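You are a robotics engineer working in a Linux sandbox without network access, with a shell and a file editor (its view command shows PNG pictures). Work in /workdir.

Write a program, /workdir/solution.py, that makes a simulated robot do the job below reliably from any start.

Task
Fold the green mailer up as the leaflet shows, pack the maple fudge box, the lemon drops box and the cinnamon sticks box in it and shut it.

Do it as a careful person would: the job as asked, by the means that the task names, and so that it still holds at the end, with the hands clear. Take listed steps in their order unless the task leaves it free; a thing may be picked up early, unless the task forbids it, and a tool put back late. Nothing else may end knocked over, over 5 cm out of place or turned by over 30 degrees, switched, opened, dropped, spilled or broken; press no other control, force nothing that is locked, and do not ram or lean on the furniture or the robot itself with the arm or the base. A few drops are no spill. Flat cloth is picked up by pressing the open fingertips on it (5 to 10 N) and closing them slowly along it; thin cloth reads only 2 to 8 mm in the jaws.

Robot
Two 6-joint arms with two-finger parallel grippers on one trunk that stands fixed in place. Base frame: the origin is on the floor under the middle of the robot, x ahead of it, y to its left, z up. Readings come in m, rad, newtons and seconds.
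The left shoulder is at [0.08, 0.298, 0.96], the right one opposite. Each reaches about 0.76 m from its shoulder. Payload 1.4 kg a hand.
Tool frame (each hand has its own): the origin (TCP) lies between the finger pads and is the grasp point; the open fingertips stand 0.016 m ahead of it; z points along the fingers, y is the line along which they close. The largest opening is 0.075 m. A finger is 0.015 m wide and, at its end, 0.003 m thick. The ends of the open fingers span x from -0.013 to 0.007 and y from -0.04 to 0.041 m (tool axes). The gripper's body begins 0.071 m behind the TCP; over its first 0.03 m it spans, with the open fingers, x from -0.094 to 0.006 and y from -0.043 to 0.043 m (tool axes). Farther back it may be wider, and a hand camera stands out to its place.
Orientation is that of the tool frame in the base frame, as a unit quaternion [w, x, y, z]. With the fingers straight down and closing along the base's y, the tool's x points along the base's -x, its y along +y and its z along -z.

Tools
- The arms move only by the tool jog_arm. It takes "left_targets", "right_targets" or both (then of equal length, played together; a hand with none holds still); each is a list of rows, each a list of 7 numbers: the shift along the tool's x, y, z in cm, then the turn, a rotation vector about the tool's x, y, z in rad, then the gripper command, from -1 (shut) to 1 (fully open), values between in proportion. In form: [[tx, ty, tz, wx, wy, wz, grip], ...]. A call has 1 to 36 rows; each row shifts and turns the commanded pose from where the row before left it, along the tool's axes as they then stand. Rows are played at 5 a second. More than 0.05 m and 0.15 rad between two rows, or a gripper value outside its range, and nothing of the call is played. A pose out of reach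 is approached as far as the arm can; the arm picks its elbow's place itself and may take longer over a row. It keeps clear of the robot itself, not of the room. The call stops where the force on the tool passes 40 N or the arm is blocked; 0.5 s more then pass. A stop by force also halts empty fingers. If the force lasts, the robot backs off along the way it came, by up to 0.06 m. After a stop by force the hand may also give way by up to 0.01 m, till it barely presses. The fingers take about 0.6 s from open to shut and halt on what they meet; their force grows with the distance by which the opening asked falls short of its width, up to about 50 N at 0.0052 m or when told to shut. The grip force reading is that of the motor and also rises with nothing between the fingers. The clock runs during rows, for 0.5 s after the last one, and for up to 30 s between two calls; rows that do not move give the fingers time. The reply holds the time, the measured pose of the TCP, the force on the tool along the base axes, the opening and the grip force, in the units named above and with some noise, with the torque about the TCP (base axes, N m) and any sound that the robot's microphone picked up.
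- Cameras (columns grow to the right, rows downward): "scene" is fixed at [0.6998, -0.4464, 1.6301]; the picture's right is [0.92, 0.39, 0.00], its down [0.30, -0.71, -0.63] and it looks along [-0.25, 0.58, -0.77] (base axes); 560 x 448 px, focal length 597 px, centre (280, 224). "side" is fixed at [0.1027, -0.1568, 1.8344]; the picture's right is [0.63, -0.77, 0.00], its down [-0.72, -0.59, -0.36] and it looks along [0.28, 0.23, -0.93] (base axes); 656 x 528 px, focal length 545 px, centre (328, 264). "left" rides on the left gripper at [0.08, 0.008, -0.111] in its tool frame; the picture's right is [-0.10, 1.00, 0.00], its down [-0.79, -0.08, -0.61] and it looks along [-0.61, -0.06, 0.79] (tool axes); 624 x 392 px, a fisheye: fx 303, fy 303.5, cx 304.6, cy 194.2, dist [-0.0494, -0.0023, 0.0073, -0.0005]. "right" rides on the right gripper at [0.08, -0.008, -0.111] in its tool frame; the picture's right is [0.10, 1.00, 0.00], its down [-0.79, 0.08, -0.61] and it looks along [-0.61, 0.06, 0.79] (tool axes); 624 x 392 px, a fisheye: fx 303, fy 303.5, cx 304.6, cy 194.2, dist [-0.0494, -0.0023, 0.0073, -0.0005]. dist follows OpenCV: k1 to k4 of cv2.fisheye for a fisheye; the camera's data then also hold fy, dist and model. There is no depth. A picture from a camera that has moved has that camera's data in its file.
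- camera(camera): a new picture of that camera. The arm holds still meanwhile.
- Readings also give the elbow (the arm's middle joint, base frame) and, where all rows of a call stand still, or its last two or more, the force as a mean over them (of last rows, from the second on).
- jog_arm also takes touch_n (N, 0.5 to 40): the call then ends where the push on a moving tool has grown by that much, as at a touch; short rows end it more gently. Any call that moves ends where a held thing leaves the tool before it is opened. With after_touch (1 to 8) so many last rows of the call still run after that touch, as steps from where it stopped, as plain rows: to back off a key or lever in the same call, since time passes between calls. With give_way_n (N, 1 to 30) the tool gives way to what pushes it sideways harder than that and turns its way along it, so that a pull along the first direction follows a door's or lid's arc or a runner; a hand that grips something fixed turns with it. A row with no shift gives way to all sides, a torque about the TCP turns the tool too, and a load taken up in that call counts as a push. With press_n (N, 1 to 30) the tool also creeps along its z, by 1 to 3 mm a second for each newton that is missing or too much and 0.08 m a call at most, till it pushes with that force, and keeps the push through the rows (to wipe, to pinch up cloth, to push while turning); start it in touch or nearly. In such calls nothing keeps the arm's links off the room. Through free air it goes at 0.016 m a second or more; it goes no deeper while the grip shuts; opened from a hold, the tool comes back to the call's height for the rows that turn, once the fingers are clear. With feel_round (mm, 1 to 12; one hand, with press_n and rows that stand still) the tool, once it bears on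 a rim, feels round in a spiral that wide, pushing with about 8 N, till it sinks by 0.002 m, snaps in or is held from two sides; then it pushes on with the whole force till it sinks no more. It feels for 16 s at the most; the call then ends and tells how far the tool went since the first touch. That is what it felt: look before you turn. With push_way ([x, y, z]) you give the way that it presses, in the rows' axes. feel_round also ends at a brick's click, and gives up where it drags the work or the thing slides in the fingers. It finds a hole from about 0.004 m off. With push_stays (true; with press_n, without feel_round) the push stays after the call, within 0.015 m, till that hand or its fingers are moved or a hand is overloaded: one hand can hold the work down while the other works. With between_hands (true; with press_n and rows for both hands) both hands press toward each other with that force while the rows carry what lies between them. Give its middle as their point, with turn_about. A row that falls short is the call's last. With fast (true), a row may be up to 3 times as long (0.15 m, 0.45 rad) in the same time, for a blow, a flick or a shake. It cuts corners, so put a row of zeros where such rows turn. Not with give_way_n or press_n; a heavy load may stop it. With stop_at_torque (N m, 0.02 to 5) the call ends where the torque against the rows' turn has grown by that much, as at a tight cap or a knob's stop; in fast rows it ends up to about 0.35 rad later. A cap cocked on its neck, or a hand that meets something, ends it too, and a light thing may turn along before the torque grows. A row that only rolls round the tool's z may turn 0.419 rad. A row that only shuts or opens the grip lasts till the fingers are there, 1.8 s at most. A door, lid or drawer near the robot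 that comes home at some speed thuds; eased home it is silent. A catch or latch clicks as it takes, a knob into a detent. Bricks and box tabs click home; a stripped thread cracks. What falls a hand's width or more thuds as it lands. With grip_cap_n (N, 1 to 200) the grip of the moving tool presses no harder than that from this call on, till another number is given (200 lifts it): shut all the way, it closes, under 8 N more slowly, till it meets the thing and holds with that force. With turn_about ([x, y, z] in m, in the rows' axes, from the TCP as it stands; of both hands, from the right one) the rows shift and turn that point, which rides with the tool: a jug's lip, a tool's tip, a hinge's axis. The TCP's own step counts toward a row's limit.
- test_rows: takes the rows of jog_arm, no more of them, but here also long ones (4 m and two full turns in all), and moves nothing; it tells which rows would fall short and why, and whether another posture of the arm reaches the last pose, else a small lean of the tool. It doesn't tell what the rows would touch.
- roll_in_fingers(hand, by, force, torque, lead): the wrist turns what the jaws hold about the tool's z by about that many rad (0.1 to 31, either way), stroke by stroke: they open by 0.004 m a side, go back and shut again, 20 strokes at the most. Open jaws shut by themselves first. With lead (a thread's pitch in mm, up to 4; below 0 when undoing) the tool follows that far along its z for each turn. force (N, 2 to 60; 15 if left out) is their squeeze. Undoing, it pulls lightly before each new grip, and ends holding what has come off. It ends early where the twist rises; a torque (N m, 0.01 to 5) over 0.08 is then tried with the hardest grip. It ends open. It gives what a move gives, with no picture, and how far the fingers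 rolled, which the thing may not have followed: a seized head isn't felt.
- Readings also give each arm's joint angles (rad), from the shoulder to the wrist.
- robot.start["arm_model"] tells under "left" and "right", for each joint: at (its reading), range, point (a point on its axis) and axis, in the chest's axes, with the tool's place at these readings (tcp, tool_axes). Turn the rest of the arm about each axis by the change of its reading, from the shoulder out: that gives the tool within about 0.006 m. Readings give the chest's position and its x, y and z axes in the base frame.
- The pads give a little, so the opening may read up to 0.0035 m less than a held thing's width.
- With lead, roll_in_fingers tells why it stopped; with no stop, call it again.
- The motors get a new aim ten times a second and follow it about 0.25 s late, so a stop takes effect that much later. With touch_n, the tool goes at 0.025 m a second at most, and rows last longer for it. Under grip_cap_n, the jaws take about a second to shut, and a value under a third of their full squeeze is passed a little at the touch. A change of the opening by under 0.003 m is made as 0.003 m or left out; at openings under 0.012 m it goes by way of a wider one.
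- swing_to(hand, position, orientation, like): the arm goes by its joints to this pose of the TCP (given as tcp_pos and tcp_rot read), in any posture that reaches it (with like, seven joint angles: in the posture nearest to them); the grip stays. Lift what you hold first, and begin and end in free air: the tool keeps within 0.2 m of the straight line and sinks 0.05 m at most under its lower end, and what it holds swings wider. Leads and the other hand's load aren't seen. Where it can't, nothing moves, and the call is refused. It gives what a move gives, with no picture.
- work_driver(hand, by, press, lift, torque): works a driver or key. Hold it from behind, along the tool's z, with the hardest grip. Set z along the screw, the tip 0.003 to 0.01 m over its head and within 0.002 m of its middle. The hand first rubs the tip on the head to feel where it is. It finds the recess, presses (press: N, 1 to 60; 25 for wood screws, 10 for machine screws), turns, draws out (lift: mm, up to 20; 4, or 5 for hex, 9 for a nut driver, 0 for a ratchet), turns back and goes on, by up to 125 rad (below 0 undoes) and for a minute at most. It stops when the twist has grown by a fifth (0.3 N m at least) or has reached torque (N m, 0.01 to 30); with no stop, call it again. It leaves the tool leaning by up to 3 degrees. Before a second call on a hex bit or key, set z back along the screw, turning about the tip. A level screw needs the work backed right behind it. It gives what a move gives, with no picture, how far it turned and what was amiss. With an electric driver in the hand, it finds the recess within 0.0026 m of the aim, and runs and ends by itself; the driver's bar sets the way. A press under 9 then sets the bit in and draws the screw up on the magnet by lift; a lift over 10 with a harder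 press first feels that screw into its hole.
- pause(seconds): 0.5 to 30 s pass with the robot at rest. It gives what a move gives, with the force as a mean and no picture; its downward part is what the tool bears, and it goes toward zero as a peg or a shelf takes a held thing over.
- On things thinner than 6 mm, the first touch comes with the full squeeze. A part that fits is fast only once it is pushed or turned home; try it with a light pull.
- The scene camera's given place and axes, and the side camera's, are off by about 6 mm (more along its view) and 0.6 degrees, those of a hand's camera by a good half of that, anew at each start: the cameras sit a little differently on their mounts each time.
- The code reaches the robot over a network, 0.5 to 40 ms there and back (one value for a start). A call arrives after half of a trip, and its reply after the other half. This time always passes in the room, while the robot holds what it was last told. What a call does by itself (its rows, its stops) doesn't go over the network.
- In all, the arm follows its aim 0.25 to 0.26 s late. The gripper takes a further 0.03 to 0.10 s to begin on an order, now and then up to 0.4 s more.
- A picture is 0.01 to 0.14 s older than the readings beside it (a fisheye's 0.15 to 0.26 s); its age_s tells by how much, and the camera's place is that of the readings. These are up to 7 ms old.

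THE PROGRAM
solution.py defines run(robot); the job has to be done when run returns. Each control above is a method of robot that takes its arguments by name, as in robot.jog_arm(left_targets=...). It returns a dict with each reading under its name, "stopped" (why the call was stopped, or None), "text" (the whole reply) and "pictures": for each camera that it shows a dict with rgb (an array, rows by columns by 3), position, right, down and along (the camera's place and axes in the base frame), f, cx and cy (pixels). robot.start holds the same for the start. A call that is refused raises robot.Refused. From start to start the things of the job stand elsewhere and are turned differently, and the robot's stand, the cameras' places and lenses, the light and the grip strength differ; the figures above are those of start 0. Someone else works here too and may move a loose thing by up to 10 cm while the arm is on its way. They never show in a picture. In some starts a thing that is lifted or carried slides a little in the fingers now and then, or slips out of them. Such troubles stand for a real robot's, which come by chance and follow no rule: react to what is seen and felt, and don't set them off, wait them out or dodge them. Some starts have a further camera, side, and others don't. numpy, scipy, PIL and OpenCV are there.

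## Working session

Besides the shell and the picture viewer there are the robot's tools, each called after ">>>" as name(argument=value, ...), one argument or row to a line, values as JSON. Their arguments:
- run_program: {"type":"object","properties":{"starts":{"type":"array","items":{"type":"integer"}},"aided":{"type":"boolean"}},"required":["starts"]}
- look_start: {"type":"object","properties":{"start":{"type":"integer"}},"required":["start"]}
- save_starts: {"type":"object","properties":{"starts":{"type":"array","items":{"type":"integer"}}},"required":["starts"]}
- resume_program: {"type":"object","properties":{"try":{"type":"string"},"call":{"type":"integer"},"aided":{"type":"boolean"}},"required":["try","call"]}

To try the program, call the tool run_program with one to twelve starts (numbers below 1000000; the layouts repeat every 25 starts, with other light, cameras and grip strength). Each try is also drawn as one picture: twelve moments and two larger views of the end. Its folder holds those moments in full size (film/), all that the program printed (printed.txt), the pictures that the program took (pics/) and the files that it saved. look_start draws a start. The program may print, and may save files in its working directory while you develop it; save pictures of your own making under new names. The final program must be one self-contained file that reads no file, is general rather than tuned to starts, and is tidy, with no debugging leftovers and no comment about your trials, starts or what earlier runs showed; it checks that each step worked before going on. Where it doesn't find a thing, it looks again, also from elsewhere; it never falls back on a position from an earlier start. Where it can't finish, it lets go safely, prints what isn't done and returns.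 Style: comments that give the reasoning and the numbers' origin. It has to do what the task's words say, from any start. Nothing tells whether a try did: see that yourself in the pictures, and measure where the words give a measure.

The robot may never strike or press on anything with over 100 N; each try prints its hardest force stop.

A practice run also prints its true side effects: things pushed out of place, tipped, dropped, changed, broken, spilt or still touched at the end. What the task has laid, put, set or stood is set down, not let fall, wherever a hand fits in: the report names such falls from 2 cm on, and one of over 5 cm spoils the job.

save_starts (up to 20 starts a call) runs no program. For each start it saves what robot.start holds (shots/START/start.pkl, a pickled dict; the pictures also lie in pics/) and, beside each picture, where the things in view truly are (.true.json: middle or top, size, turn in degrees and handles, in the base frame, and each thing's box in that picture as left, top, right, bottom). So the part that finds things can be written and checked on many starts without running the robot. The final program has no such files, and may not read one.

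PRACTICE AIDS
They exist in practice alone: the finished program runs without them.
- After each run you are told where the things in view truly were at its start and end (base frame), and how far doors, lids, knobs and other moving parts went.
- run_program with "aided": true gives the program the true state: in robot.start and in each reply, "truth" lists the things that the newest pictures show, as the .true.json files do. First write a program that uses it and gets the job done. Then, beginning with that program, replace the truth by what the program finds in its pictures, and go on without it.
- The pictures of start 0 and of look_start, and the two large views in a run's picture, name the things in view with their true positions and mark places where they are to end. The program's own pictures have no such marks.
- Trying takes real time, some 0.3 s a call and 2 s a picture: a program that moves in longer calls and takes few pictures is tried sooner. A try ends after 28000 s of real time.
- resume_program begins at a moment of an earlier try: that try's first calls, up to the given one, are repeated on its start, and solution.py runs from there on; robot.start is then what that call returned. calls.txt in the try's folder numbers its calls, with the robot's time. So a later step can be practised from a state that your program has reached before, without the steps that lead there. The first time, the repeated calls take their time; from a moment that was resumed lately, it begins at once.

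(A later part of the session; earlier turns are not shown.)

```bash
cd /workdir; cat src/d_mailer.py src/e_plan.py
```

```text
# -------------------------------------------------------------- the mailer
# The blank's cut, measured on hand-camera pictures (mm; x to its right, y to its lid).
# Each panel: its parent, a point of its crease, the way it points, and its outline.
TABLE, CARD = 0.75, 0.003
SIDES = {'L': -1, 'R': 1}


def cut_blank():
    def both(half):
        return half + [(-x, y) for x, y in half[::-1]]
    ear = [(90, 59), (140, 59), (143, 62), (143, 109.5), (118, 123.7), (90, 125)]
    wing = [(82, 128.5), (99.3, 134.1), (113.5, 142.8), (129.3, 157.7), (144.4, 177), (144.4, 209.6), (82, 231.8)]
    cut = {'floor': (None, (0, 0), (0, 1), both([(93.3, -56.6), (93.3, 56.6)])),
           'front': ('floor', (0, -56.6), (0, -1), both([(90, -127.5), (90, -56.6)])),
           'back': ('floor', (0, 56.6), (0, 1), both([(90, 56.6), (90, 127.4)])),
           'lid': ('back', (0, 127.4), (0, 1), both([(82, 127.4), (82, 237)])),
           'tuck': ('lid', (0, 237), (0, 1), both([(77.7, 237), (77.7, 279), (74.5, 291), (65.7, 299.9), (53.7, 303.1)]))}
    for side, s in SIDES.items():
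        for name, parent, at, outline in (
                ('front ear', 'front', 90, [(x, -y) for x, y in ear]), ('back ear', 'back', 90, ear),
                ('wing', 'lid', 82, wing),
                ('outer', 'floor', 93.3, [(93.3, -58.2), (164.3, -58.2), (164.3, 58.2), (93.3, 58.2)]),
                ('top', 'outer ' + side, 164.3, [(164.3, -54), (171, -54), (171, 54), (164.3, 54)]),
                ('inner', 'top ' + side, 171, [(171, -54), (240.7, -51), (240.7, 51), (171, 54)])):
            cut[f'{name} {side}'] = (parent, (s * at, 0), (s, 0), [(s * x, y) for x, y in outline])
    return cut


class Panel:
    def __init__(self, parent, crease, way, outline):
        self.parent, self.crease, self.way = parent, np.r_[crease, 0] / 1000, np.r_[way, 0.0]
        self.axis = np.cross(self.way, Z)
        self.corners = np.c_[outline, np.zeros(len(outline))] / 1000
        self.edges = np.roll(self.corners, -1, 0) - self.corners
        self.middle = self.corners.mean(0)
        normals = unit(np.cross(self.edges, Z))
        self.normals = normals * np.sign(dot(normals, self.corners - self.middle))[:, None]
        self.limits = dot(self.normals, self.corners)
        self.rim = np.vstack([a + e * np.arange(0, 1, 1 / np.ceil(np.linalg.norm(e) / 0.008))[:, None]
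                              for a, e in zip(self.corners, self.edges)])

    def outside(self, flat):
        return (flat @ self.normals.T - self.limits).max(-1)


PANELS = {name: Panel(*v) for name, v in cut_blank().items()}
CREASES = list(PANELS)[1:]
INDEX = {name: 6 + k for k, name in enumerate(CREASES)}


class Mailer:
    """Its state: the floor's shift and turn (x, y, z, tilt, tilt, yaw) and each crease's angle."""

    def __init__(self, state):
        self.state = np.array(state, float)
        self.yaw, self.place = self.state[5], self.state[[0, 1, 5]]
        self.axes = turn(self.yaw * Z)
        self.origin = np.r_[self.state[:2], TABLE]
        self.frames = {'floor': (turn([*self.state[3:5], 0]) @ self.axes, self.origin + (self.state[2] + CARD / 2) * Z)}
        for name in CREASES:
            panel = PANELS[name]
            R, t = self.frames[panel.parent]
            folded = R @ turn(panel.axis * self.state[INDEX[name]])
            self.frames[name] = folded, t + (R - folded) @ panel.crease

    def angle(self, name):
        return self.state[INDEX[name]] / DEG

    def bent(self, angles):
        state = self.state.copy()
        for name, angle in angles.items():
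            state[INDEX[name]] = angle * DEG
        return Mailer(state)

    def placed(self, place=(0, 0, 0)):
        """The same shape, level on the table at another x, y and yaw; at zero, in its own frame."""
        return Mailer([*place[:2], 0, 0, 0, place[2], *self.state[6:]])

    def at(self, x, y, z):
        """A point given in mm from the floor's middle, z from the table."""
        return self.origin + self.axes @ [x, y, z] / 1000

    def on(self, name, x, y, z=0):
        """A point of a panel, given in mm as on the flat blank, z from the card's middle."""
        R, t = self.frames[name]
        return t + R @ [x, y, z] / 1000

    def way(self, name):
        return self.frames[name][0] @ PANELS[name].way

    def face(self, name):
        """The normal of the panel's inner face, which is up on the flat blank."""
        return self.frames[name][0][:, 2]

    def hinge(self, name):
        return self.frames[name][0] @ PANELS[name].axis

    def gap(self, points, names):
        gap = np.full(points.shape[:-1], 1.0)
        for name in names:
            R, t = self.frames[name]
            flat = (points - t) @ R
            a, b = PANELS[name].outside(flat), np.abs(flat[..., 2]) - CARD / 2
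            gap = np.minimum(gap, np.hypot(np.maximum(a, 0), np.maximum(b, 0)) + np.minimum(np.maximum(a, b), 0))
        return gap

    def rims(self, names=PANELS):
        return np.vstack([PANELS[name].rim @ self.frames[name][0].T + self.frames[name][1] for name in names])


# ---------------------------------------------------------------- planning
# The trunk's plate, the two arm mounts and the mast; test_rows refuses poses within
# about 0.02 m of them.
TRUNK = [((-0.1, -0.42, 0.81), (0.148, 0.42, 0.85)), ((0.01, 0.255, 0.85), (0.105, 0.345, 1.0)),
         ((0.01, -0.345, 0.85), (0.105, -0.255, 1.0)), ((-0.1, -0.05, 0.85), (0.04, 0.05, 1.8))]
ROOMY = 0.012    # more spare room than this is no better


def finger_gap(local, opening):
    """Distance from points in tool axes to the nearer finger, below zero inside it."""
    depth = TIP - local[..., 2]
    out = np.abs(local[..., 1]) - opening / 2
    thick, back = (np.interp(depth, FIN[:, 0] / 1000, FIN[:, k] / 1000) for k in (1, 2))
    return np.max([-depth, depth - 0.085, local[..., 0] - 0.006, 0.72 * (back - local[..., 0]), -out, 0.95 * (out - thick)], 0)


def hand_room(p, R, opening, mailer, touch=()):
    """Spare room (m) between tool poses and the mailer or the table; what is meant to be touched counts as roomy."""
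    centres, tips = p[:, None] + HAND_BALLS[:, :3] @ np.swapaxes(R, -1, -2), finger_points(p, R, opening)
    spare = [(centres[..., 2] - HAND_BALLS[:, 3]).min(-1) - TABLE - 0.004,
             tips[..., 2].min(-1) - TABLE + 0.014 * ('table' in touch)]
    if mailer is not None:
        spare.append((mailer.gap(centres, PANELS) - HAND_BALLS[:, 3]).min(-1) - 0.002)
        for names, grace in (([n for n in PANELS if n not in touch], 0), ([n for n in PANELS if n in touch], 0.014)):
            if names:
                rims = mailer.rims(names)
                rims = rims[np.all((rims > tips.min((0, 1)) - 0.02) & (rims < tips.max((0, 1)) + 0.02), 1)]
                spare.append(mailer.gap(tips, names).min(-1) + grace)
                spare.append(finger_gap((rims - p[:, None]) @ R, opening).min(-1, initial=1) + grace)
    return np.min(spare, 0)


class Room:
    """Everything but the mailer that an arm has to keep clear of."""

    def __init__(self):
        self.blocks = {}    # things on the table: origin, axes, low corner, high corner
        self.edge = None    # a point on the table's front edge, and the way onto the table

    def gap(self, points, guard=0.0):
        gaps = [box_gap(points, np.array(low), np.array(high)) - guard for low, high in TRUNK]
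        gaps += [box_gap((points - origin) @ axes, low, high) for origin, axes, low, high in self.blocks.values()]
        return np.min(gaps, 0)

    def inland(self, points):
        """How far points lie from the table's front edge."""
        return (points - self.edge[0]) @ self.edge[1]

    def fits(self, mailer, places):
        """Spare room (m) of the mailer at each place: off everything else, its floor on the table."""
        own = mailer.placed()
        rims, floor = (to_room(places[:, None], own.rims(names)[::3]) for names in (PANELS, ['floor']))
        return np.minimum(self.gap(rims).min(-1) - 0.008, self.inland(floor).min(-1))

    def clearance(self, hand, q, opening, rest=None, mailer=None, place=np.zeros(3), guard=0.018):
        """Spare room (m) of each joint vector. The mailer counts for the links only: hand_room has the hand."""
        p, R, _, _ = forward(hand, q)
        centres, radii = arm_balls(hand, q)
        tips = finger_points(p, R, opening)
        points, size = np.concatenate([centres, tips], -2), np.r_[radii + 0.004, np.zeros(tips.shape[-2])]
        gap = self.gap(points, guard) - size
        gap[..., len(radii) - 2:len(radii)] = 1    # the upper arm stands on its mount
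        spare = [0.12 * (joint_room(q) - 0.03), (centres[..., 2] - radii).min(-1) - TABLE - 0.004, gap.min(-1)]
        if rest is not None:
            apart = cdist(points.reshape(-1, 3), rest[0]) - rest[1]
            spare.append((apart.min(-1).reshape(gap.shape) - size).min(-1) - 0.018)
        if mailer is not None:
            links = slice(len(HAND_BALLS), None)
            local = (centres[:, links] - (place * [1, 1, 0])[..., None, :]) @ axes_of(place)
            spare.append((mailer.gap(local, PANELS) - radii[links]).min(-1) - 0.006)
        return np.min(spare, 0)


def arm_bulk(hand, q, opening):
    """An arm as an obstacle for the other one."""
    centres, radii = arm_balls(hand, q)
    p, R, _, _ = forward(hand, q)
    fins = np.array([[x, s * (opening * 500 + y), z] for s in (1, -1)
                     for x, y, z in ((-2, 2, 8), (-6, 4, -10), (-8, 6, -30), (-30, 6, -30), (-8, 10, -55), (-45, 10, -55), (-80, 10, -60))])
    return np.vstack([centres, p + fins @ R.T / 1000]), np.r_[radii, [0.008, 0.012, 0.015, 0.015, 0.018, 0.018, 0.018] * 2]


def spread(along, most, rolls=24, step=10):
    """Tool orientations whose fingers point within so many degrees of a direction."""
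    first = tool_axes(along, np.cross(along, [0.6, 0.48, 0.64]))
    out = []
    for lean in np.arange(0, most + 1, step) * DEG:
        for way in np.linspace(0, 2 * np.pi, max(1, round(2 * np.pi * np.sin(lean) / (step * DEG))), endpoint=False):
            out.append(first @ turn(lean * np.array([np.cos(way), np.sin(way), 0])))
    spins = np.array([turn(2 * np.pi * k / rolls * Z) for k in range(rolls)])
    return (np.array(out)[:, None] @ spins).reshape(-1, 3, 3)


def family(close, leans, tilts, along=-Z):
    """Orientations that close along a direction, either way round: leant about it, then tilted toward it."""
    side = unit(np.cross(close, along))
    return np.array([turn(side * tilt * DEG) @ turn(close * lean * DEG) @ tool_axes(along, way * close)
                     for way in (1, -1) for lean in leans for tilt in tilts])


def axes_of(place):
    c, s = np.cos(place[..., 2, None]), np.sin(place[..., 2, None])
    return np.stack([c * X + s * Y, c * Y - s * X, Z + 0 * c], -1)


def to_room(place, p, R=None):
    """From the frame of something that stands at x, y and yaw to the base frame."""
    place = np.asarray(place, float)
    axes = axes_of(place)
    p = (axes @ p[..., None])[..., 0] + place * [1, 1, 0]
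    return p if R is None else (p, axes @ R)


class Step:
    """One waypoint of a stroke: where a point of the tool is to be, for an orientation yet to be chosen.

    A tool point's y counts in half openings, so that it rides on a finger. With against, the
    fingers stand back from the point as far as their shape needs to just touch that panel.
    """

    def __init__(self, point, opening, mailer, touch=(), against=None, swing=np.eye(3),
                 force=0 * Z, torque=0 * Z, shut=False, back=0.0):
        self.point, self.opening, self.mailer, self.touch, self.against = point, opening, mailer, touch, against
        self.swing, self.force, self.torque, self.shut, self.back = swing, force, torque, shut, back

    def but(self, **changes):
        return Step(**{**vars(self), **changes})

    def pose(self, R, tip):
        R = self.swing @ R
        p = self.point - (R @ (tip * [1, self.opening / 2, 1])[..., None])[..., 0]
        if self.against is None:
            return p - self.back * R[..., 2], R
        panel, (axes, origin) = PANELS[self.against], self.mailer.frames[self.against]
        away = unit(np.maximum(-axes[:, 2], [-1, -1, 0]) + 1e-6 * self.mailer.way(self.against))
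        walls, limits = np.vstack([panel.normals, -Z]), np.r_[panel.limits, CARD / 2]
        rate, shift = walls @ (away @ axes) + 1e-9, 0
        for side in (1, -1) if self.opening < 0.01 else (tip[..., 1, None, None],):
            points = p[..., None, :] + (FINGER_EDGES + self.opening / 2 * Y) * (X + side * Y + Z) @ np.swapaxes(R, -1, -2)
            ends = (limits - (points - origin) @ axes @ walls.T) / rate
            leave, enter = ends[..., rate > 0].min(-1), ends[..., rate < 0].max(-1, initial=-1)
            shift = np.maximum(shift, np.where(enter < leave, leave, 0).max(-1))
        return p + shift[..., None] * away - self.back * R[..., 2], R


class Job:
    """A stroke in the mailer's own frame, with those hand orientations that fit the mailer's shape."""

    def __init__(self, steps, options, tips, cost=0, tip_first=()):
        tips, cost = np.broadcast_to(tips, (len(options), 3)), cost + np.zeros(len(options))
        for step in tip_first:    # here the fingertip itself should push, not the finger's side
            p, R = step.pose(options, tips)
            cost = cost + 0.5 * np.linalg.norm(p + (R @ (tips * [1, step.opening / 2, 1])[..., None])[..., 0] - step.point, axis=1)
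        alive, spare = np.flatnonzero(cost < 0.012), np.full(len(options), ROOMY)
        for step in steps[::-1]:
            if len(alive):
                spare[alive] = np.minimum(spare[alive], hand_room(*step.pose(options[alive], tips[alive]), step.opening, step.mailer, step.touch))
                alive = alive[spare[alive] > 0]
        self.steps, self.options, self.tips, self.cost, self.spare = steps, options[alive], tips[alive], cost[alive], spare[alive]
        self.poses = [step.pose(self.options, self.tips) for step in steps]

    def swept(self):
        """Points 0.02 m apart on the way of the card's moving edges."""
        rims = np.array([step.mailer.rims() for step in self.steps])
        rims = rims[:, np.linalg.norm(rims - rims[0], axis=2).max(0) > 0.01]
        points = np.linspace(rims[:-1], rims[1:], 4).reshape(-1, 3)
        return points[np.unique(np.round(points / 0.02), axis=0, return_index=True)[1]]

    def rank(self, room, hand, places, rest=None):
        """For each place of the mailer and each orientation: the spare room less the cost, or -1 where it does not fit."""
        shape = places.shape[:-1] + self.spare.shape
        at, k = (index.ravel() for index in np.indices((places.size // 3, len(self.spare))))
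        places, spare, score = places.reshape(-1, 3)[at], self.spare[k], np.full(len(k), -1.0)
        alive = np.arange(len(k))
        for thorough, (step, (p, R)) in itertools.product((False, True), list(zip(self.steps, self.poses))):
            if len(alive):
                q = inverse(hand, *to_room(places[alive], p[k[alive]], R[k[alive]]))
                left = 0.12 * (joint_room(q) - 0.03)
                if thorough:    # a push is asked for as a pose beyond the true one, and the trunk's guard goes by that
                    left = room.clearance(hand, q, step.opening, rest, step.mailer, places[alive], 0.033 if step.force.any() else 0.02)
                if step.force.any():    # fingers press only where the table is
                    for side in (-0.5, 0.5):
                        tip = p[k[alive]] + R[k[alive]] @ [0, side * step.opening, TIP]
                        left = np.minimum(left, room.inland(to_room(places[alive], tip)) - 0.008)
                spare[alive] = np.minimum(spare[alive], left)
                alive = alive[spare[alive] > 0]
        score[alive] = spare[alive] - self.cost[k[alive]]
        return score.reshape(shape)


class Stroke:
    """A job, with the hand and the orientation chosen for it."""

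    def __init__(self, job, hand, k, score, place):
        self.job, self.hand, self.score, self.place = job, hand, score, place
        self.steps, self.R, self.tip = job.steps, job.options[k], job.tips[k]
        self.shift = np.zeros(3)    # corrects for where the arm was found to be

    def pose(self, step):
        return to_room(self.place, *step.pose(self.R, self.tip))

    def joints(self, step):
        return inverse(self.hand, *self.pose(step))

    def bulk(self):
        """What the other arm has to keep clear of meanwhile."""
        card = to_room(self.place, self.job.swept())
        parts = [arm_bulk(self.hand, self.joints(step), step.opening) for step in self.steps] + [(card, np.zeros(len(card)))]
        return np.vstack([centres for centres, _ in parts]), np.concatenate([radii for _, radii in parts])


def best_strokes(room, jobs, hand, place, rest=None, count=1):
    found = []
    for job in jobs:
        score = job.rank(room, hand, place, rest)
        found += [Stroke(job, hand, k, score[k], place) for k in np.argsort(-score)[:count] if score[k] > -1]
    return sorted(found, key=lambda stroke: -stroke.score)[:count]


def best_pair(room, jobs, holds, place, hands=HANDS, tries=4):
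    """The best stroke for a working hand and, if holds are given, for the hand that holds the mailer meanwhile."""
    best = (-1, None, None)
    for hand in hands:
        for work in best_strokes(room, jobs, hand, place, None, tries if holds else 1):
            if work.score <= best[0]:
                break
            for hold in best_strokes(room, holds, other(hand), place, work.bulk()) if holds else [None]:
                score = min(work.score, hold.score if hold else 1)
                if score > best[0]:
                    best = score, work, hold
    return best


PARK = {'left': np.array([0.9, -0.25, 1.65, 1.3, 0, 0]), 'right': np.array([-0.9, -0.25, 1.65, 1.3, 0, 0])}


def route(room, hand, start, goal, opening, mailer, rest):
    """A way between two postures through free air, as joint vectors; by other postures where the straight one is blocked."""
    def leg(a, b, step=0.05):
        n = max(1, int(np.ceil(np.abs((b - a) * [1.2, 1.2, 1, 0.8, 0.8, 0.6]).max() / step)))
        return a + (b - a) * np.arange(1, n + 1)[:, None] / n

    def spare(q):
        return np.minimum(room.clearance(hand, q, opening, rest, mailer), hand_room(*forward(hand, q)[:2], opening, mailer))
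    ends = spare(np.array([start, goal]))

    def clear(a, b):
        q = leg(a, b, 0.03)
        # near its two ends a way may be as tight as they are
        need = np.minimum(0.018, np.min([e - 0.003 + 0.04 * np.abs(q - x).max(1) for e, x in zip(ends, (start, goal))], 0))
        return np.all(spare(q[::5]) > need[::5]) and np.all(spare(q) > need)
    if clear(start, goal):
        return leg(start, goal, 0.075)
    rng = np.random.default_rng(0)
    trees = [{(): start}, {(): goal}]
    for k in range(1500):
        grow, meet = trees[k % 2], trees[1 - k % 2]
        base = start + (goal - start) * rng.uniform(-0.1, 1.1)
        lift = np.array([0, -1, -0.1, 0.5, 0, 0]) * rng.uniform(0, 0.9)
        q = np.clip(base + lift + rng.normal(0, min(0.5, 0.12 + k / 500), 6), Q_LOW + 0.2, Q_HIGH - 0.2)
        key = min(grow, key=lambda n: np.abs(grow[n] - q).sum())
        q = grow[key] + (q - grow[key]) * min(1, rng.uniform(0.3, 1.5) / np.abs(q - grow[key]).max())
        if not clear(grow[key], q):
            continue
        key += (k,)
        grow[key] = q
        near = min(meet, key=lambda n: np.abs(meet[n] - q).sum())
        if clear(q, meet[near]):
            way = [grow[key[:i]] for i in range(len(key) + 1)] + [meet[near[:i]] for i in range(len(near), -1, -1)]
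            way, short = way[::-1] if k % 2 else way, [start]
            while len(way) > 1:
                way = way[next(i for i in range(len(way) - 1, 0, -1) if i == 1 or clear(way[0], way[i])):]
                short.append(way[0])
            return np.vstack([leg(a, b, 0.075) for a, b in zip(short, short[1:])])
    raise Failed(f'no free way for the {hand} arm')
```

```bash
cd /workdir; cat src/g_act.py src/h_jobs.py
```

```text
# ------------------------------------------------------------------ acting
class Worker(Body):
    def __init__(self, robot):
        super().__init__(robot)
        self.room, self.eyes = Room(), Tracker(self.arms)
        self.cameras = list(robot.start['pictures'])

    @property
    def mailer(self):
        return self.eyes.mailer

    def bulk(self, hand):
        return arm_bulk(hand, self.arms[hand].joints(), self.arms[hand].width)

    def travel(self, hand, q, opening=None):
        arm = self.arms[hand]
        opening = arm.opening if opening is None else opening
        if arm.lost:
            self.recover(hand)
        way = route(self.room, hand, inverse(hand, *arm.wanted), q, max(opening, arm.opening), self.mailer, self.bulk(other(hand)))
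        arm.trim = np.zeros(6)
        if not self.play({hand: [(*forward(hand, x)[:2], opening, NO_FORCE) for x in way]}):
            raise Failed(f'the {hand} arm was stopped on its way')

    def park(self, hand):
        if np.abs(self.arms[hand].q_read - PARK[hand]).max() > 0.2:
            self.travel(hand, PARK[hand])

    def begin(self, stroke):
        """Brings the hand to the first step of a stroke; the other arm makes way if it has to."""
        hand, first = stroke.hand, stroke.steps[0]
        rest = self.bulk(other(hand))
        if not self.arms[other(hand)].force.any() and min(
                self.room.clearance(hand, stroke.joints(step), step.opening, rest) for step in stroke.steps) < min(stroke.score, 0.01):
            self.park(other(hand))
        self.travel(hand, stroke.joints(first), first.opening)

    def path(self, stroke, steps, pace, least=1):
        arm, path, axes = self.arms[stroke.hand], [], turn(stroke.place[2] * Z)
        for step in steps:
            p, R = stroke.pose(step)
            force = axes @ step.force
            wrench = np.r_[force, np.cross(to_room(stroke.place, step.point) - p, force) + axes @ step.torque]
            path += arm.line(p + stroke.shift, R, 0.0 if step.shut else step.opening, wrench, pace, least, path[-1] if path else None)
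        return path

    def follow(self, stroke, steps, pace=0.008, least=1, **options):
        return self.play({stroke.hand: self.path(stroke, steps, pace, least)}, **options)

    def miss(self, stroke, step):
        """How far the stroke's tool point is from where a step has it, in the base frame."""
        tip = stroke.tip * [1, step.opening / 2, 1]
        (p0, R0), (p1, R1) = self.arms[stroke.hand].pose(), stroke.pose(step)
        return p1 + R1 @ tip - p0 - R0 @ tip

    def settle(self, stroke, step, within=0.002, **options):
        """Brings the tool point home in free air, against the joints' friction."""
        for k in range(5):
            self.follow(stroke, [step, step], **options)    # the wrist takes a moment longer to come to rest
            if np.linalg.norm(self.miss(stroke, step)) < within:
                break
            self.arms[stroke.hand].correct(0.6)

    def track(self, stroke, steps, pace=0.006, rows=2, most=1.0, **options):
        """Follows steps in short calls, making up after each for what the load held the arm back."""
        path = self.path(stroke, steps, pace)
        for k in range(0, len(path), rows):
            if not self.play({stroke.hand: path[k:k + rows]}, **options):
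                return False
            self.arms[stroke.hand].correct(0.6, most)
        return True

    def views(self, cameras):
        if set(cameras) & set(HANDS):
            self.wait(0.5)    # a hand camera's picture is up to 0.26 s old
        self.eyes.follow_arms()
        return [View(name, self.picture(name), self.arms) for name in cameras if name in self.cameras]

    def look(self, *cameras):
        self.seen = self.views(cameras)
        state, spread, expected, found = self.eyes.fit(self.seen)
        self.eyes.accept(state, spread)
        return expected, found

    def view_from(self, hand, target, distances, cost=None, opening=FULL_OPEN, aim=0.3):
        """Brings a hand's camera to look at a point, so many rad beyond its own fingertips."""
        options = spread(-Z, 50, 12, 12)
        options = np.tile(options, (len(distances), 1, 1))
        sight = turn([0, aim, 0]) @ unit(-LENS * [1, 0, 1])
        tips = LENS * [1, 0, 1] + np.repeat(distances, len(options) // len(distances))[:, None] * sight
        step = Step(target, opening, self.mailer)
        effort = 0.001 * np.abs(inverse(hand, *step.pose(options, tips)) - self.arms[hand].q_read).sum(1)
        job = Job([step], options, tips, effort + (cost(options @ sight) if cost else 0))
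        strokes = best_strokes(self.room, [job], hand, np.zeros(3), self.bulk(other(hand)))
        if not strokes:
            raise Failed(f'the {hand} hand has no room to look')
        self.begin(strokes[0])

    def hold(self, stroke, force=16):
        above, down = stroke.steps
        self.begin(stroke)
        self.follow(stroke, [down.but(force=0 * Z, point=down.point - 0.002 * Z)])
        stroke.shift = stroke.shift - self.miss(stroke, down)
        self.follow(stroke, [down.but(force=-force * Z)], least=4)

    def let_go(self, stroke):
        above, down = stroke.steps
        self.follow(stroke, [down.but(force=0 * Z), above], least=2)

    def drag(self, goal, holds, force=14):
        """Slides the mailer under two fingertips, as far toward a place as one hand gets in one go."""
        start, best = self.mailer.place, (-1,)
        for share in (1, 0.7, 0.4):
            places = start + share * (goal - start) * np.linspace(0, 1, 4)[:, None]
            for job, hand in itertools.product(holds, HANDS):
                score = job.rank(self.room, hand, places).min(0)
                if score.max(initial=-1) > best[0]:
                    best = score.max(), Stroke(job, hand, score.argmax(), score.max(), start)
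            if best[0] > 0:
                break
        else:
            raise Failed('no hand can slide the mailer')
        stroke, goal = best[1], places[-1]
        self.park(other(stroke.hand))
        self.hold(stroke, force)
        arm, down = self.arms[stroke.hand], stroke.steps[1].but(force=-force * Z)
        first = arm.pose()[1]
        self.note('held', stroke, down)
        for k in range(3):
            path, aim = [], stroke.place + (goal - start)
            for place in np.linspace(stroke.place, aim, 2 + int(np.abs((goal - start) * [1, 1, 0.15]).max() / 0.006))[1:]:
                stroke.place = place
                path += self.path(stroke, [down], 1)[-1:]
            self.play({stroke.hand: path + path[-1:]})
            self.note('slid', stroke, down)
            p, R = arm.pose()
            line = R[:, 1] * [1, 1, 0]
            yaw = places[0, 2] + np.arctan2(np.cross(first[:, 1], line)[2], first[:, 1] @ line)
            start = np.r_[(p + R @ stroke.tip - to_room([0, 0, yaw], down.point))[:2], yaw]
            print('  at', start, goal)
            if np.abs((goal - start) * [1, 1, 0.15]).max() < 0.006:
                break
        stroke.place, stroke.shift = start, stroke.shift * Z
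        self.follow(stroke, [down], least=2)
        for k, value, size in zip((0, 1, 5), start, (0.008, 0.008, 0.06)):
            self.eyes.reset(k, value, size)
        self.let_go(stroke)
        self.note('let go', stroke, stroke.steps[0])

    def pinch(self, stroke, press=18):
        above, flat, *rolled, away = stroke.steps
        hinge = unit(turn_of(rolled[-1].swing))
        self.take(stroke)
        wide = flat.but(opening=FULL_OPEN, force=0 * Z)
        self.settle(stroke, wide.but(point=flat.point + 0.008 * Z))
        self.follow(stroke, [wide.but(point=flat.point - 0.003 * Z)], 0.003)
        self.note('touch', stroke, wide)
        stroke.shift = -self.miss(stroke, wide)
        # the outer tip has to stay on the table while the jaws shut, hence the torque
        self.follow(stroke, [wide.but(force=-press * Z, torque=-0.35 * hinge)], least=4)
        self.follow(stroke, [wide.but(force=-press * Z, torque=-0.35 * hinge, shut=True)], least=7, grip_cap_n=9)
        width = self.arms[stroke.hand].width
        self.note('shut', stroke, wide.but(opening=width))
        stroke.shift = -self.miss(stroke, wide.but(opening=width))
        top = np.linalg.norm(turn_of(rolled[-1].swing))
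        arc = [flat.but(opening=width, shut=True, swing=turn(a * hinge), force=-np.interp(a, [0.15, 0.5], [press, 10]) * Z, torque=0.1 * hinge)
               for a in np.r_[np.arange(2, 16, 2) * DEG, np.linspace(16 * DEG, top, 12)]]
        self.follow(stroke, arc)
        self.wait(4)
        self.note('rolled', stroke, arc[-1])
        self.follow(stroke, [wide.but(swing=arc[-1].swing)], least=3, grip_cap_n=200)
        self.follow(stroke, [away])
        self.note('away', stroke, away)

    def take(self, stroke):
        """Goes to a stroke's start, has a last look from there and aims anew."""
        self.begin(stroke)
        self.look(stroke.hand)
        stroke.place = self.mailer.place

    def swing_back(self, stroke):
        _, start, grip, *arc, ease, rest, opened, away = stroke.steps
        arm = self.arms[stroke.hand]
        self.take(stroke)
        self.settle(stroke, start, 0.002)
        free = arm.trim
        self.follow(stroke, [grip], least=5)
        self.note('grip', stroke, grip)
        self.track(stroke, arc + 2 * arc[-1:])
        self.wait(4)
        self.note('peak', stroke, arc[-1])
        arm.trim = free
        self.follow(stroke, [ease, rest])
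        self.follow(stroke, [opened, away], least=4)
        self.note('away', stroke, away)

    def note(self, *a):
        pass


# ------------------------------------------------------- the folding strokes
# A crease keeps two thirds of what it was bent beyond 16 degrees, once it has been held
# there for a few seconds. So a wall that is to stand upright is folded nearly flat.
def kept(peak):
    return 0.665 * (peak - 16)


def peak_for(rest):
    return rest / 0.665 + 16


SHUT_TIP = TIP * Z
ANY_WAY = spread(-Z, 60)
PINCH_ROLL = 50


def from_upright(options):
    return np.arccos(np.clip(-options[:, 2, 2], -1, 1)) / DEG


def finger_tips(options, way):
    """Tool points on the tip of that finger which lies in a given direction."""
    return np.sign(options[:, :, 1] @ way)[:, None] * Y + TIP * Z


def lowest_corner(options):
    return 0.005 * np.clip(-20 * options[:, 2, :1], -1, 1) * X


def pinch_jobs(m, name, spots, touch, roll=PINCH_ROLL):
    """One fingertip stands on a crease, the other takes the panel's edge; the hand then rolls about the crease."""
    way, hinge = m.way(name), m.hinge(name)
    options = turn(-hinge * 2.3 * DEG) @ family(way, (-8, 0, 8), [0])    # the outer tip is lower by the card's thickness
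    tips = finger_tips(options, -way) + lowest_corner(options)
    jobs = []
    for x, y in spots:
        anchor = m.at(x, y, 3)
        rolled = [Step(anchor, 0.068, m.bent({name: a}), touch, swing=turn(hinge * a * DEG), force=-Z) for a in (0, roll / 2, roll)]
        away = Step(anchor + 0.03 * Z - 0.02 * way, FULL_OPEN, m.bent({name: kept(roll)}), swing=rolled[-1].swing)
        jobs.append(Job([Step(anchor + 0.025 * Z, FULL_OPEN, m), *rolled, away], options, tips, 0.0003 * np.abs(options[:, :, 2] @ hinge) / DEG))
    return jobs


LEVEL_TIPS = np.concatenate([family(turn(a * DEG * Z) @ X, range(-40, 41, 10), [0]) for a in range(0, 180, 15)])


def press_jobs(m, spots, opening=0.07):
    """Both fingertips press a flat part of the card on the table."""
    flat = [name for name in PANELS if m.face(name)[2] > 0.99 and m.on(name, *1000 * PANELS[name].middle)[2] < TABLE + 0.008]
    tips = SHUT_TIP + lowest_corner(LEVEL_TIPS)
    return [Job([Step(m.at(x, y, 30), opening, m), Step(m.at(x, y, 3), opening, m, (*flat, 'table'), force=-Z)],
                LEVEL_TIPS, tips, 0.00005 * from_upright(LEVEL_TIPS)) for x, y in spots]


def pushing(m, name, x, y, opening=0.0, touch=(), **more):
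    """The fingertip on a panel's outer face, but never in the table."""
    point = np.maximum(m.on(name, x, y, -1.5), [-9, -9, TABLE + 0.006])
    return Step(point, opening, m, (name, 'table', *touch), name, **more)


def gripping(m, name, x, y, opening=CARD, **more):
    """The jaws on both faces of a panel; the options are given as on the flat blank."""
    return Step(m.on(name, x, y), opening, m, (name,), swing=m.frames[name][0], shut=opening == CARD, **more)


def back_jobs(m, peak):
    """The lid covers the back wall from behind, so a wing serves as the handle that swings both over."""
    jobs, now = [], m.angle('back')
    for (side, s), (first, last) in itertools.product(SIDES.items(), ((20, -12), (35, -20))):
        wing = 'wing ' + side

        def at(a, bend, opening=CARD, **more):
            return gripping(m.bent({'back': a, 'lid': np.interp(a, [now, 60], [m.angle('lid'), -20]), wing: bend}), wing, s * 130, 193, opening, **more)
        start, end = at(now, first, 0.07).but(mailer=m), gripping(m.bent({'back': kept(peak)}), wing, s * 130, 193, 0.07)
        arc = [at(a, np.interp(a, [50, 120], [first, last])) for a in np.linspace(now, peak, 9)]
        steps = [start.but(back=0.05, touch=()), start, *arc, at((peak + kept(peak)) / 2, last / 2), end.but(opening=CARD, shut=True), end, end.but(back=0.05)]
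        options = np.array([tool_axes(turn(s * a * DEG * Z) @ (-s * X), way * Z) for a in range(-10, 51, 10) for way in (1, -1)])
        jobs.append(Job(steps, options, 0 * Z, 0.0001 * (first - 20)))
    return jobs


def front_jobs(m, peak):
    jobs, now = [], m.angle('front')
    options = spread(unit([0, 0.45, -1]), 45, 8, 15)
    options = options[options[:, 1, 2] > 0.15]
    for x in (-55, 55):
        arc = [pushing(m.bent({'front': a}), 'front', x, -112) for a in np.linspace(now + 5, peak, 8)]
        start = m.at(x, -66 - 71 * np.cos(now * DEG), 6)
        after = m.bent({'front': kept(peak)})
        ease = pushing(m.bent({'front': kept(peak) - 10}), 'front', x, -112)
        steps = [Step(start - 0.02 * Y + 0.04 * Z, 0, m), Step(start, 0, m, ['table', 'front'], 'front'), *arc, arc[-3], ease,
                 ease.but(mailer=after, against=None, touch=(), point=ease.point - 0.035 * Y + 0.04 * Z)]
        jobs.append(Job(steps, options, SHUT_TIP, 0.0001 * np.maximum(35 - from_upright(options), 0), tip_first=arc[-1:]))
    return jobs


def ear_jobs(m, name, peak):
    """An ear is pushed low down, where the push has little lever to bend its wall back."""
    s, end = SIDES[name[-1]], 1 if name.startswith('back') else -1
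    jobs, now = [], m.angle(name)
    for follow in (0, 0.5):    # the hand may turn with the ear by this share
        angles = np.linspace(now - 20, peak, 7)
        arc = [pushing(m.bent({name: a}), name, s * 130, end * 82, swing=turn(-s * end * follow * (a - peak) * DEG * Z)) for a in angles]
        arc[0].mailer, arc[0].against = m, None
        after = m.bent({name: kept(peak)})
        out = Step(after.at(s * 125, end * 5, 45), 0, after)
        options = ANY_WAY[ANY_WAY[:, :, 2] @ arc[-1].mailer.face(name) > 0]
        steps = [Step(arc[0].point + [s * 0.03, 0, 0.03], 0, m, swing=arc[0].swing), *arc, out]
        jobs.append(Job(steps, options, SHUT_TIP, 0.002 * follow, tip_first=arc[-2:]))
    return jobs


def strip_jobs(m, side):
    """One finger raises a side strip and tips its inner wall over; the other then comes down outside the outer wall."""
    s, (outer, top, inner) = SIDES[side], (f'{part} {side}' for part in ('outer', 'top', 'inner'))
    ears, strip = {f'{wall} ear {side}': 90 for wall in ('front', 'back')}, (outer, top, inner)
    now, jobs = m.angle(inner) + m.angle(top), []
    options = family(X, range(-30, 31, 10), [0])
    tips = finger_tips(options, -s * X)
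    for y, tilt in itertools.product((-38, -15, 15), (0, 25)):
        arc = []
        for a, b, r, opening in ((3, now + 5, 232, 0), (25, 40, 230, 0), (55, 48, 228, 0), (90, 62, 226, 0.03), (90, 90, 224, 0.07), (90, 120, 222, 0.056),
                                 (90, 145, 217, 0.034), (90, 180, 210, 0.0097)):
            bent = m.bent({**ears, outer: a, top: b / 2 - 9 * (b < 85), inner: b / 2 + 9 * (b < 85)})
            arc.append(pushing(bent, inner, s * r, y, opening, (*strip, *ears), swing=turn(s * Y * tilt * DEG * np.clip((110 - a - b) / 60, 0, 1))))
        start = m.at(s * 256, y, 7)
        steps = [Step(start + 0.04 * Z, 0, m, swing=arc[0].swing), Step(start, 0, m, ['table'], inner, arc[0].swing), *arc,
                 Step(arc[-1].point + [-s * 0.01, 0, 0.065], 0.03, arc[-1].mailer)]
        jobs.append(Job(steps, options, tips, 0.00005 * from_upright(options) + 0.002 * (tilt == 0)))
    return jobs
```

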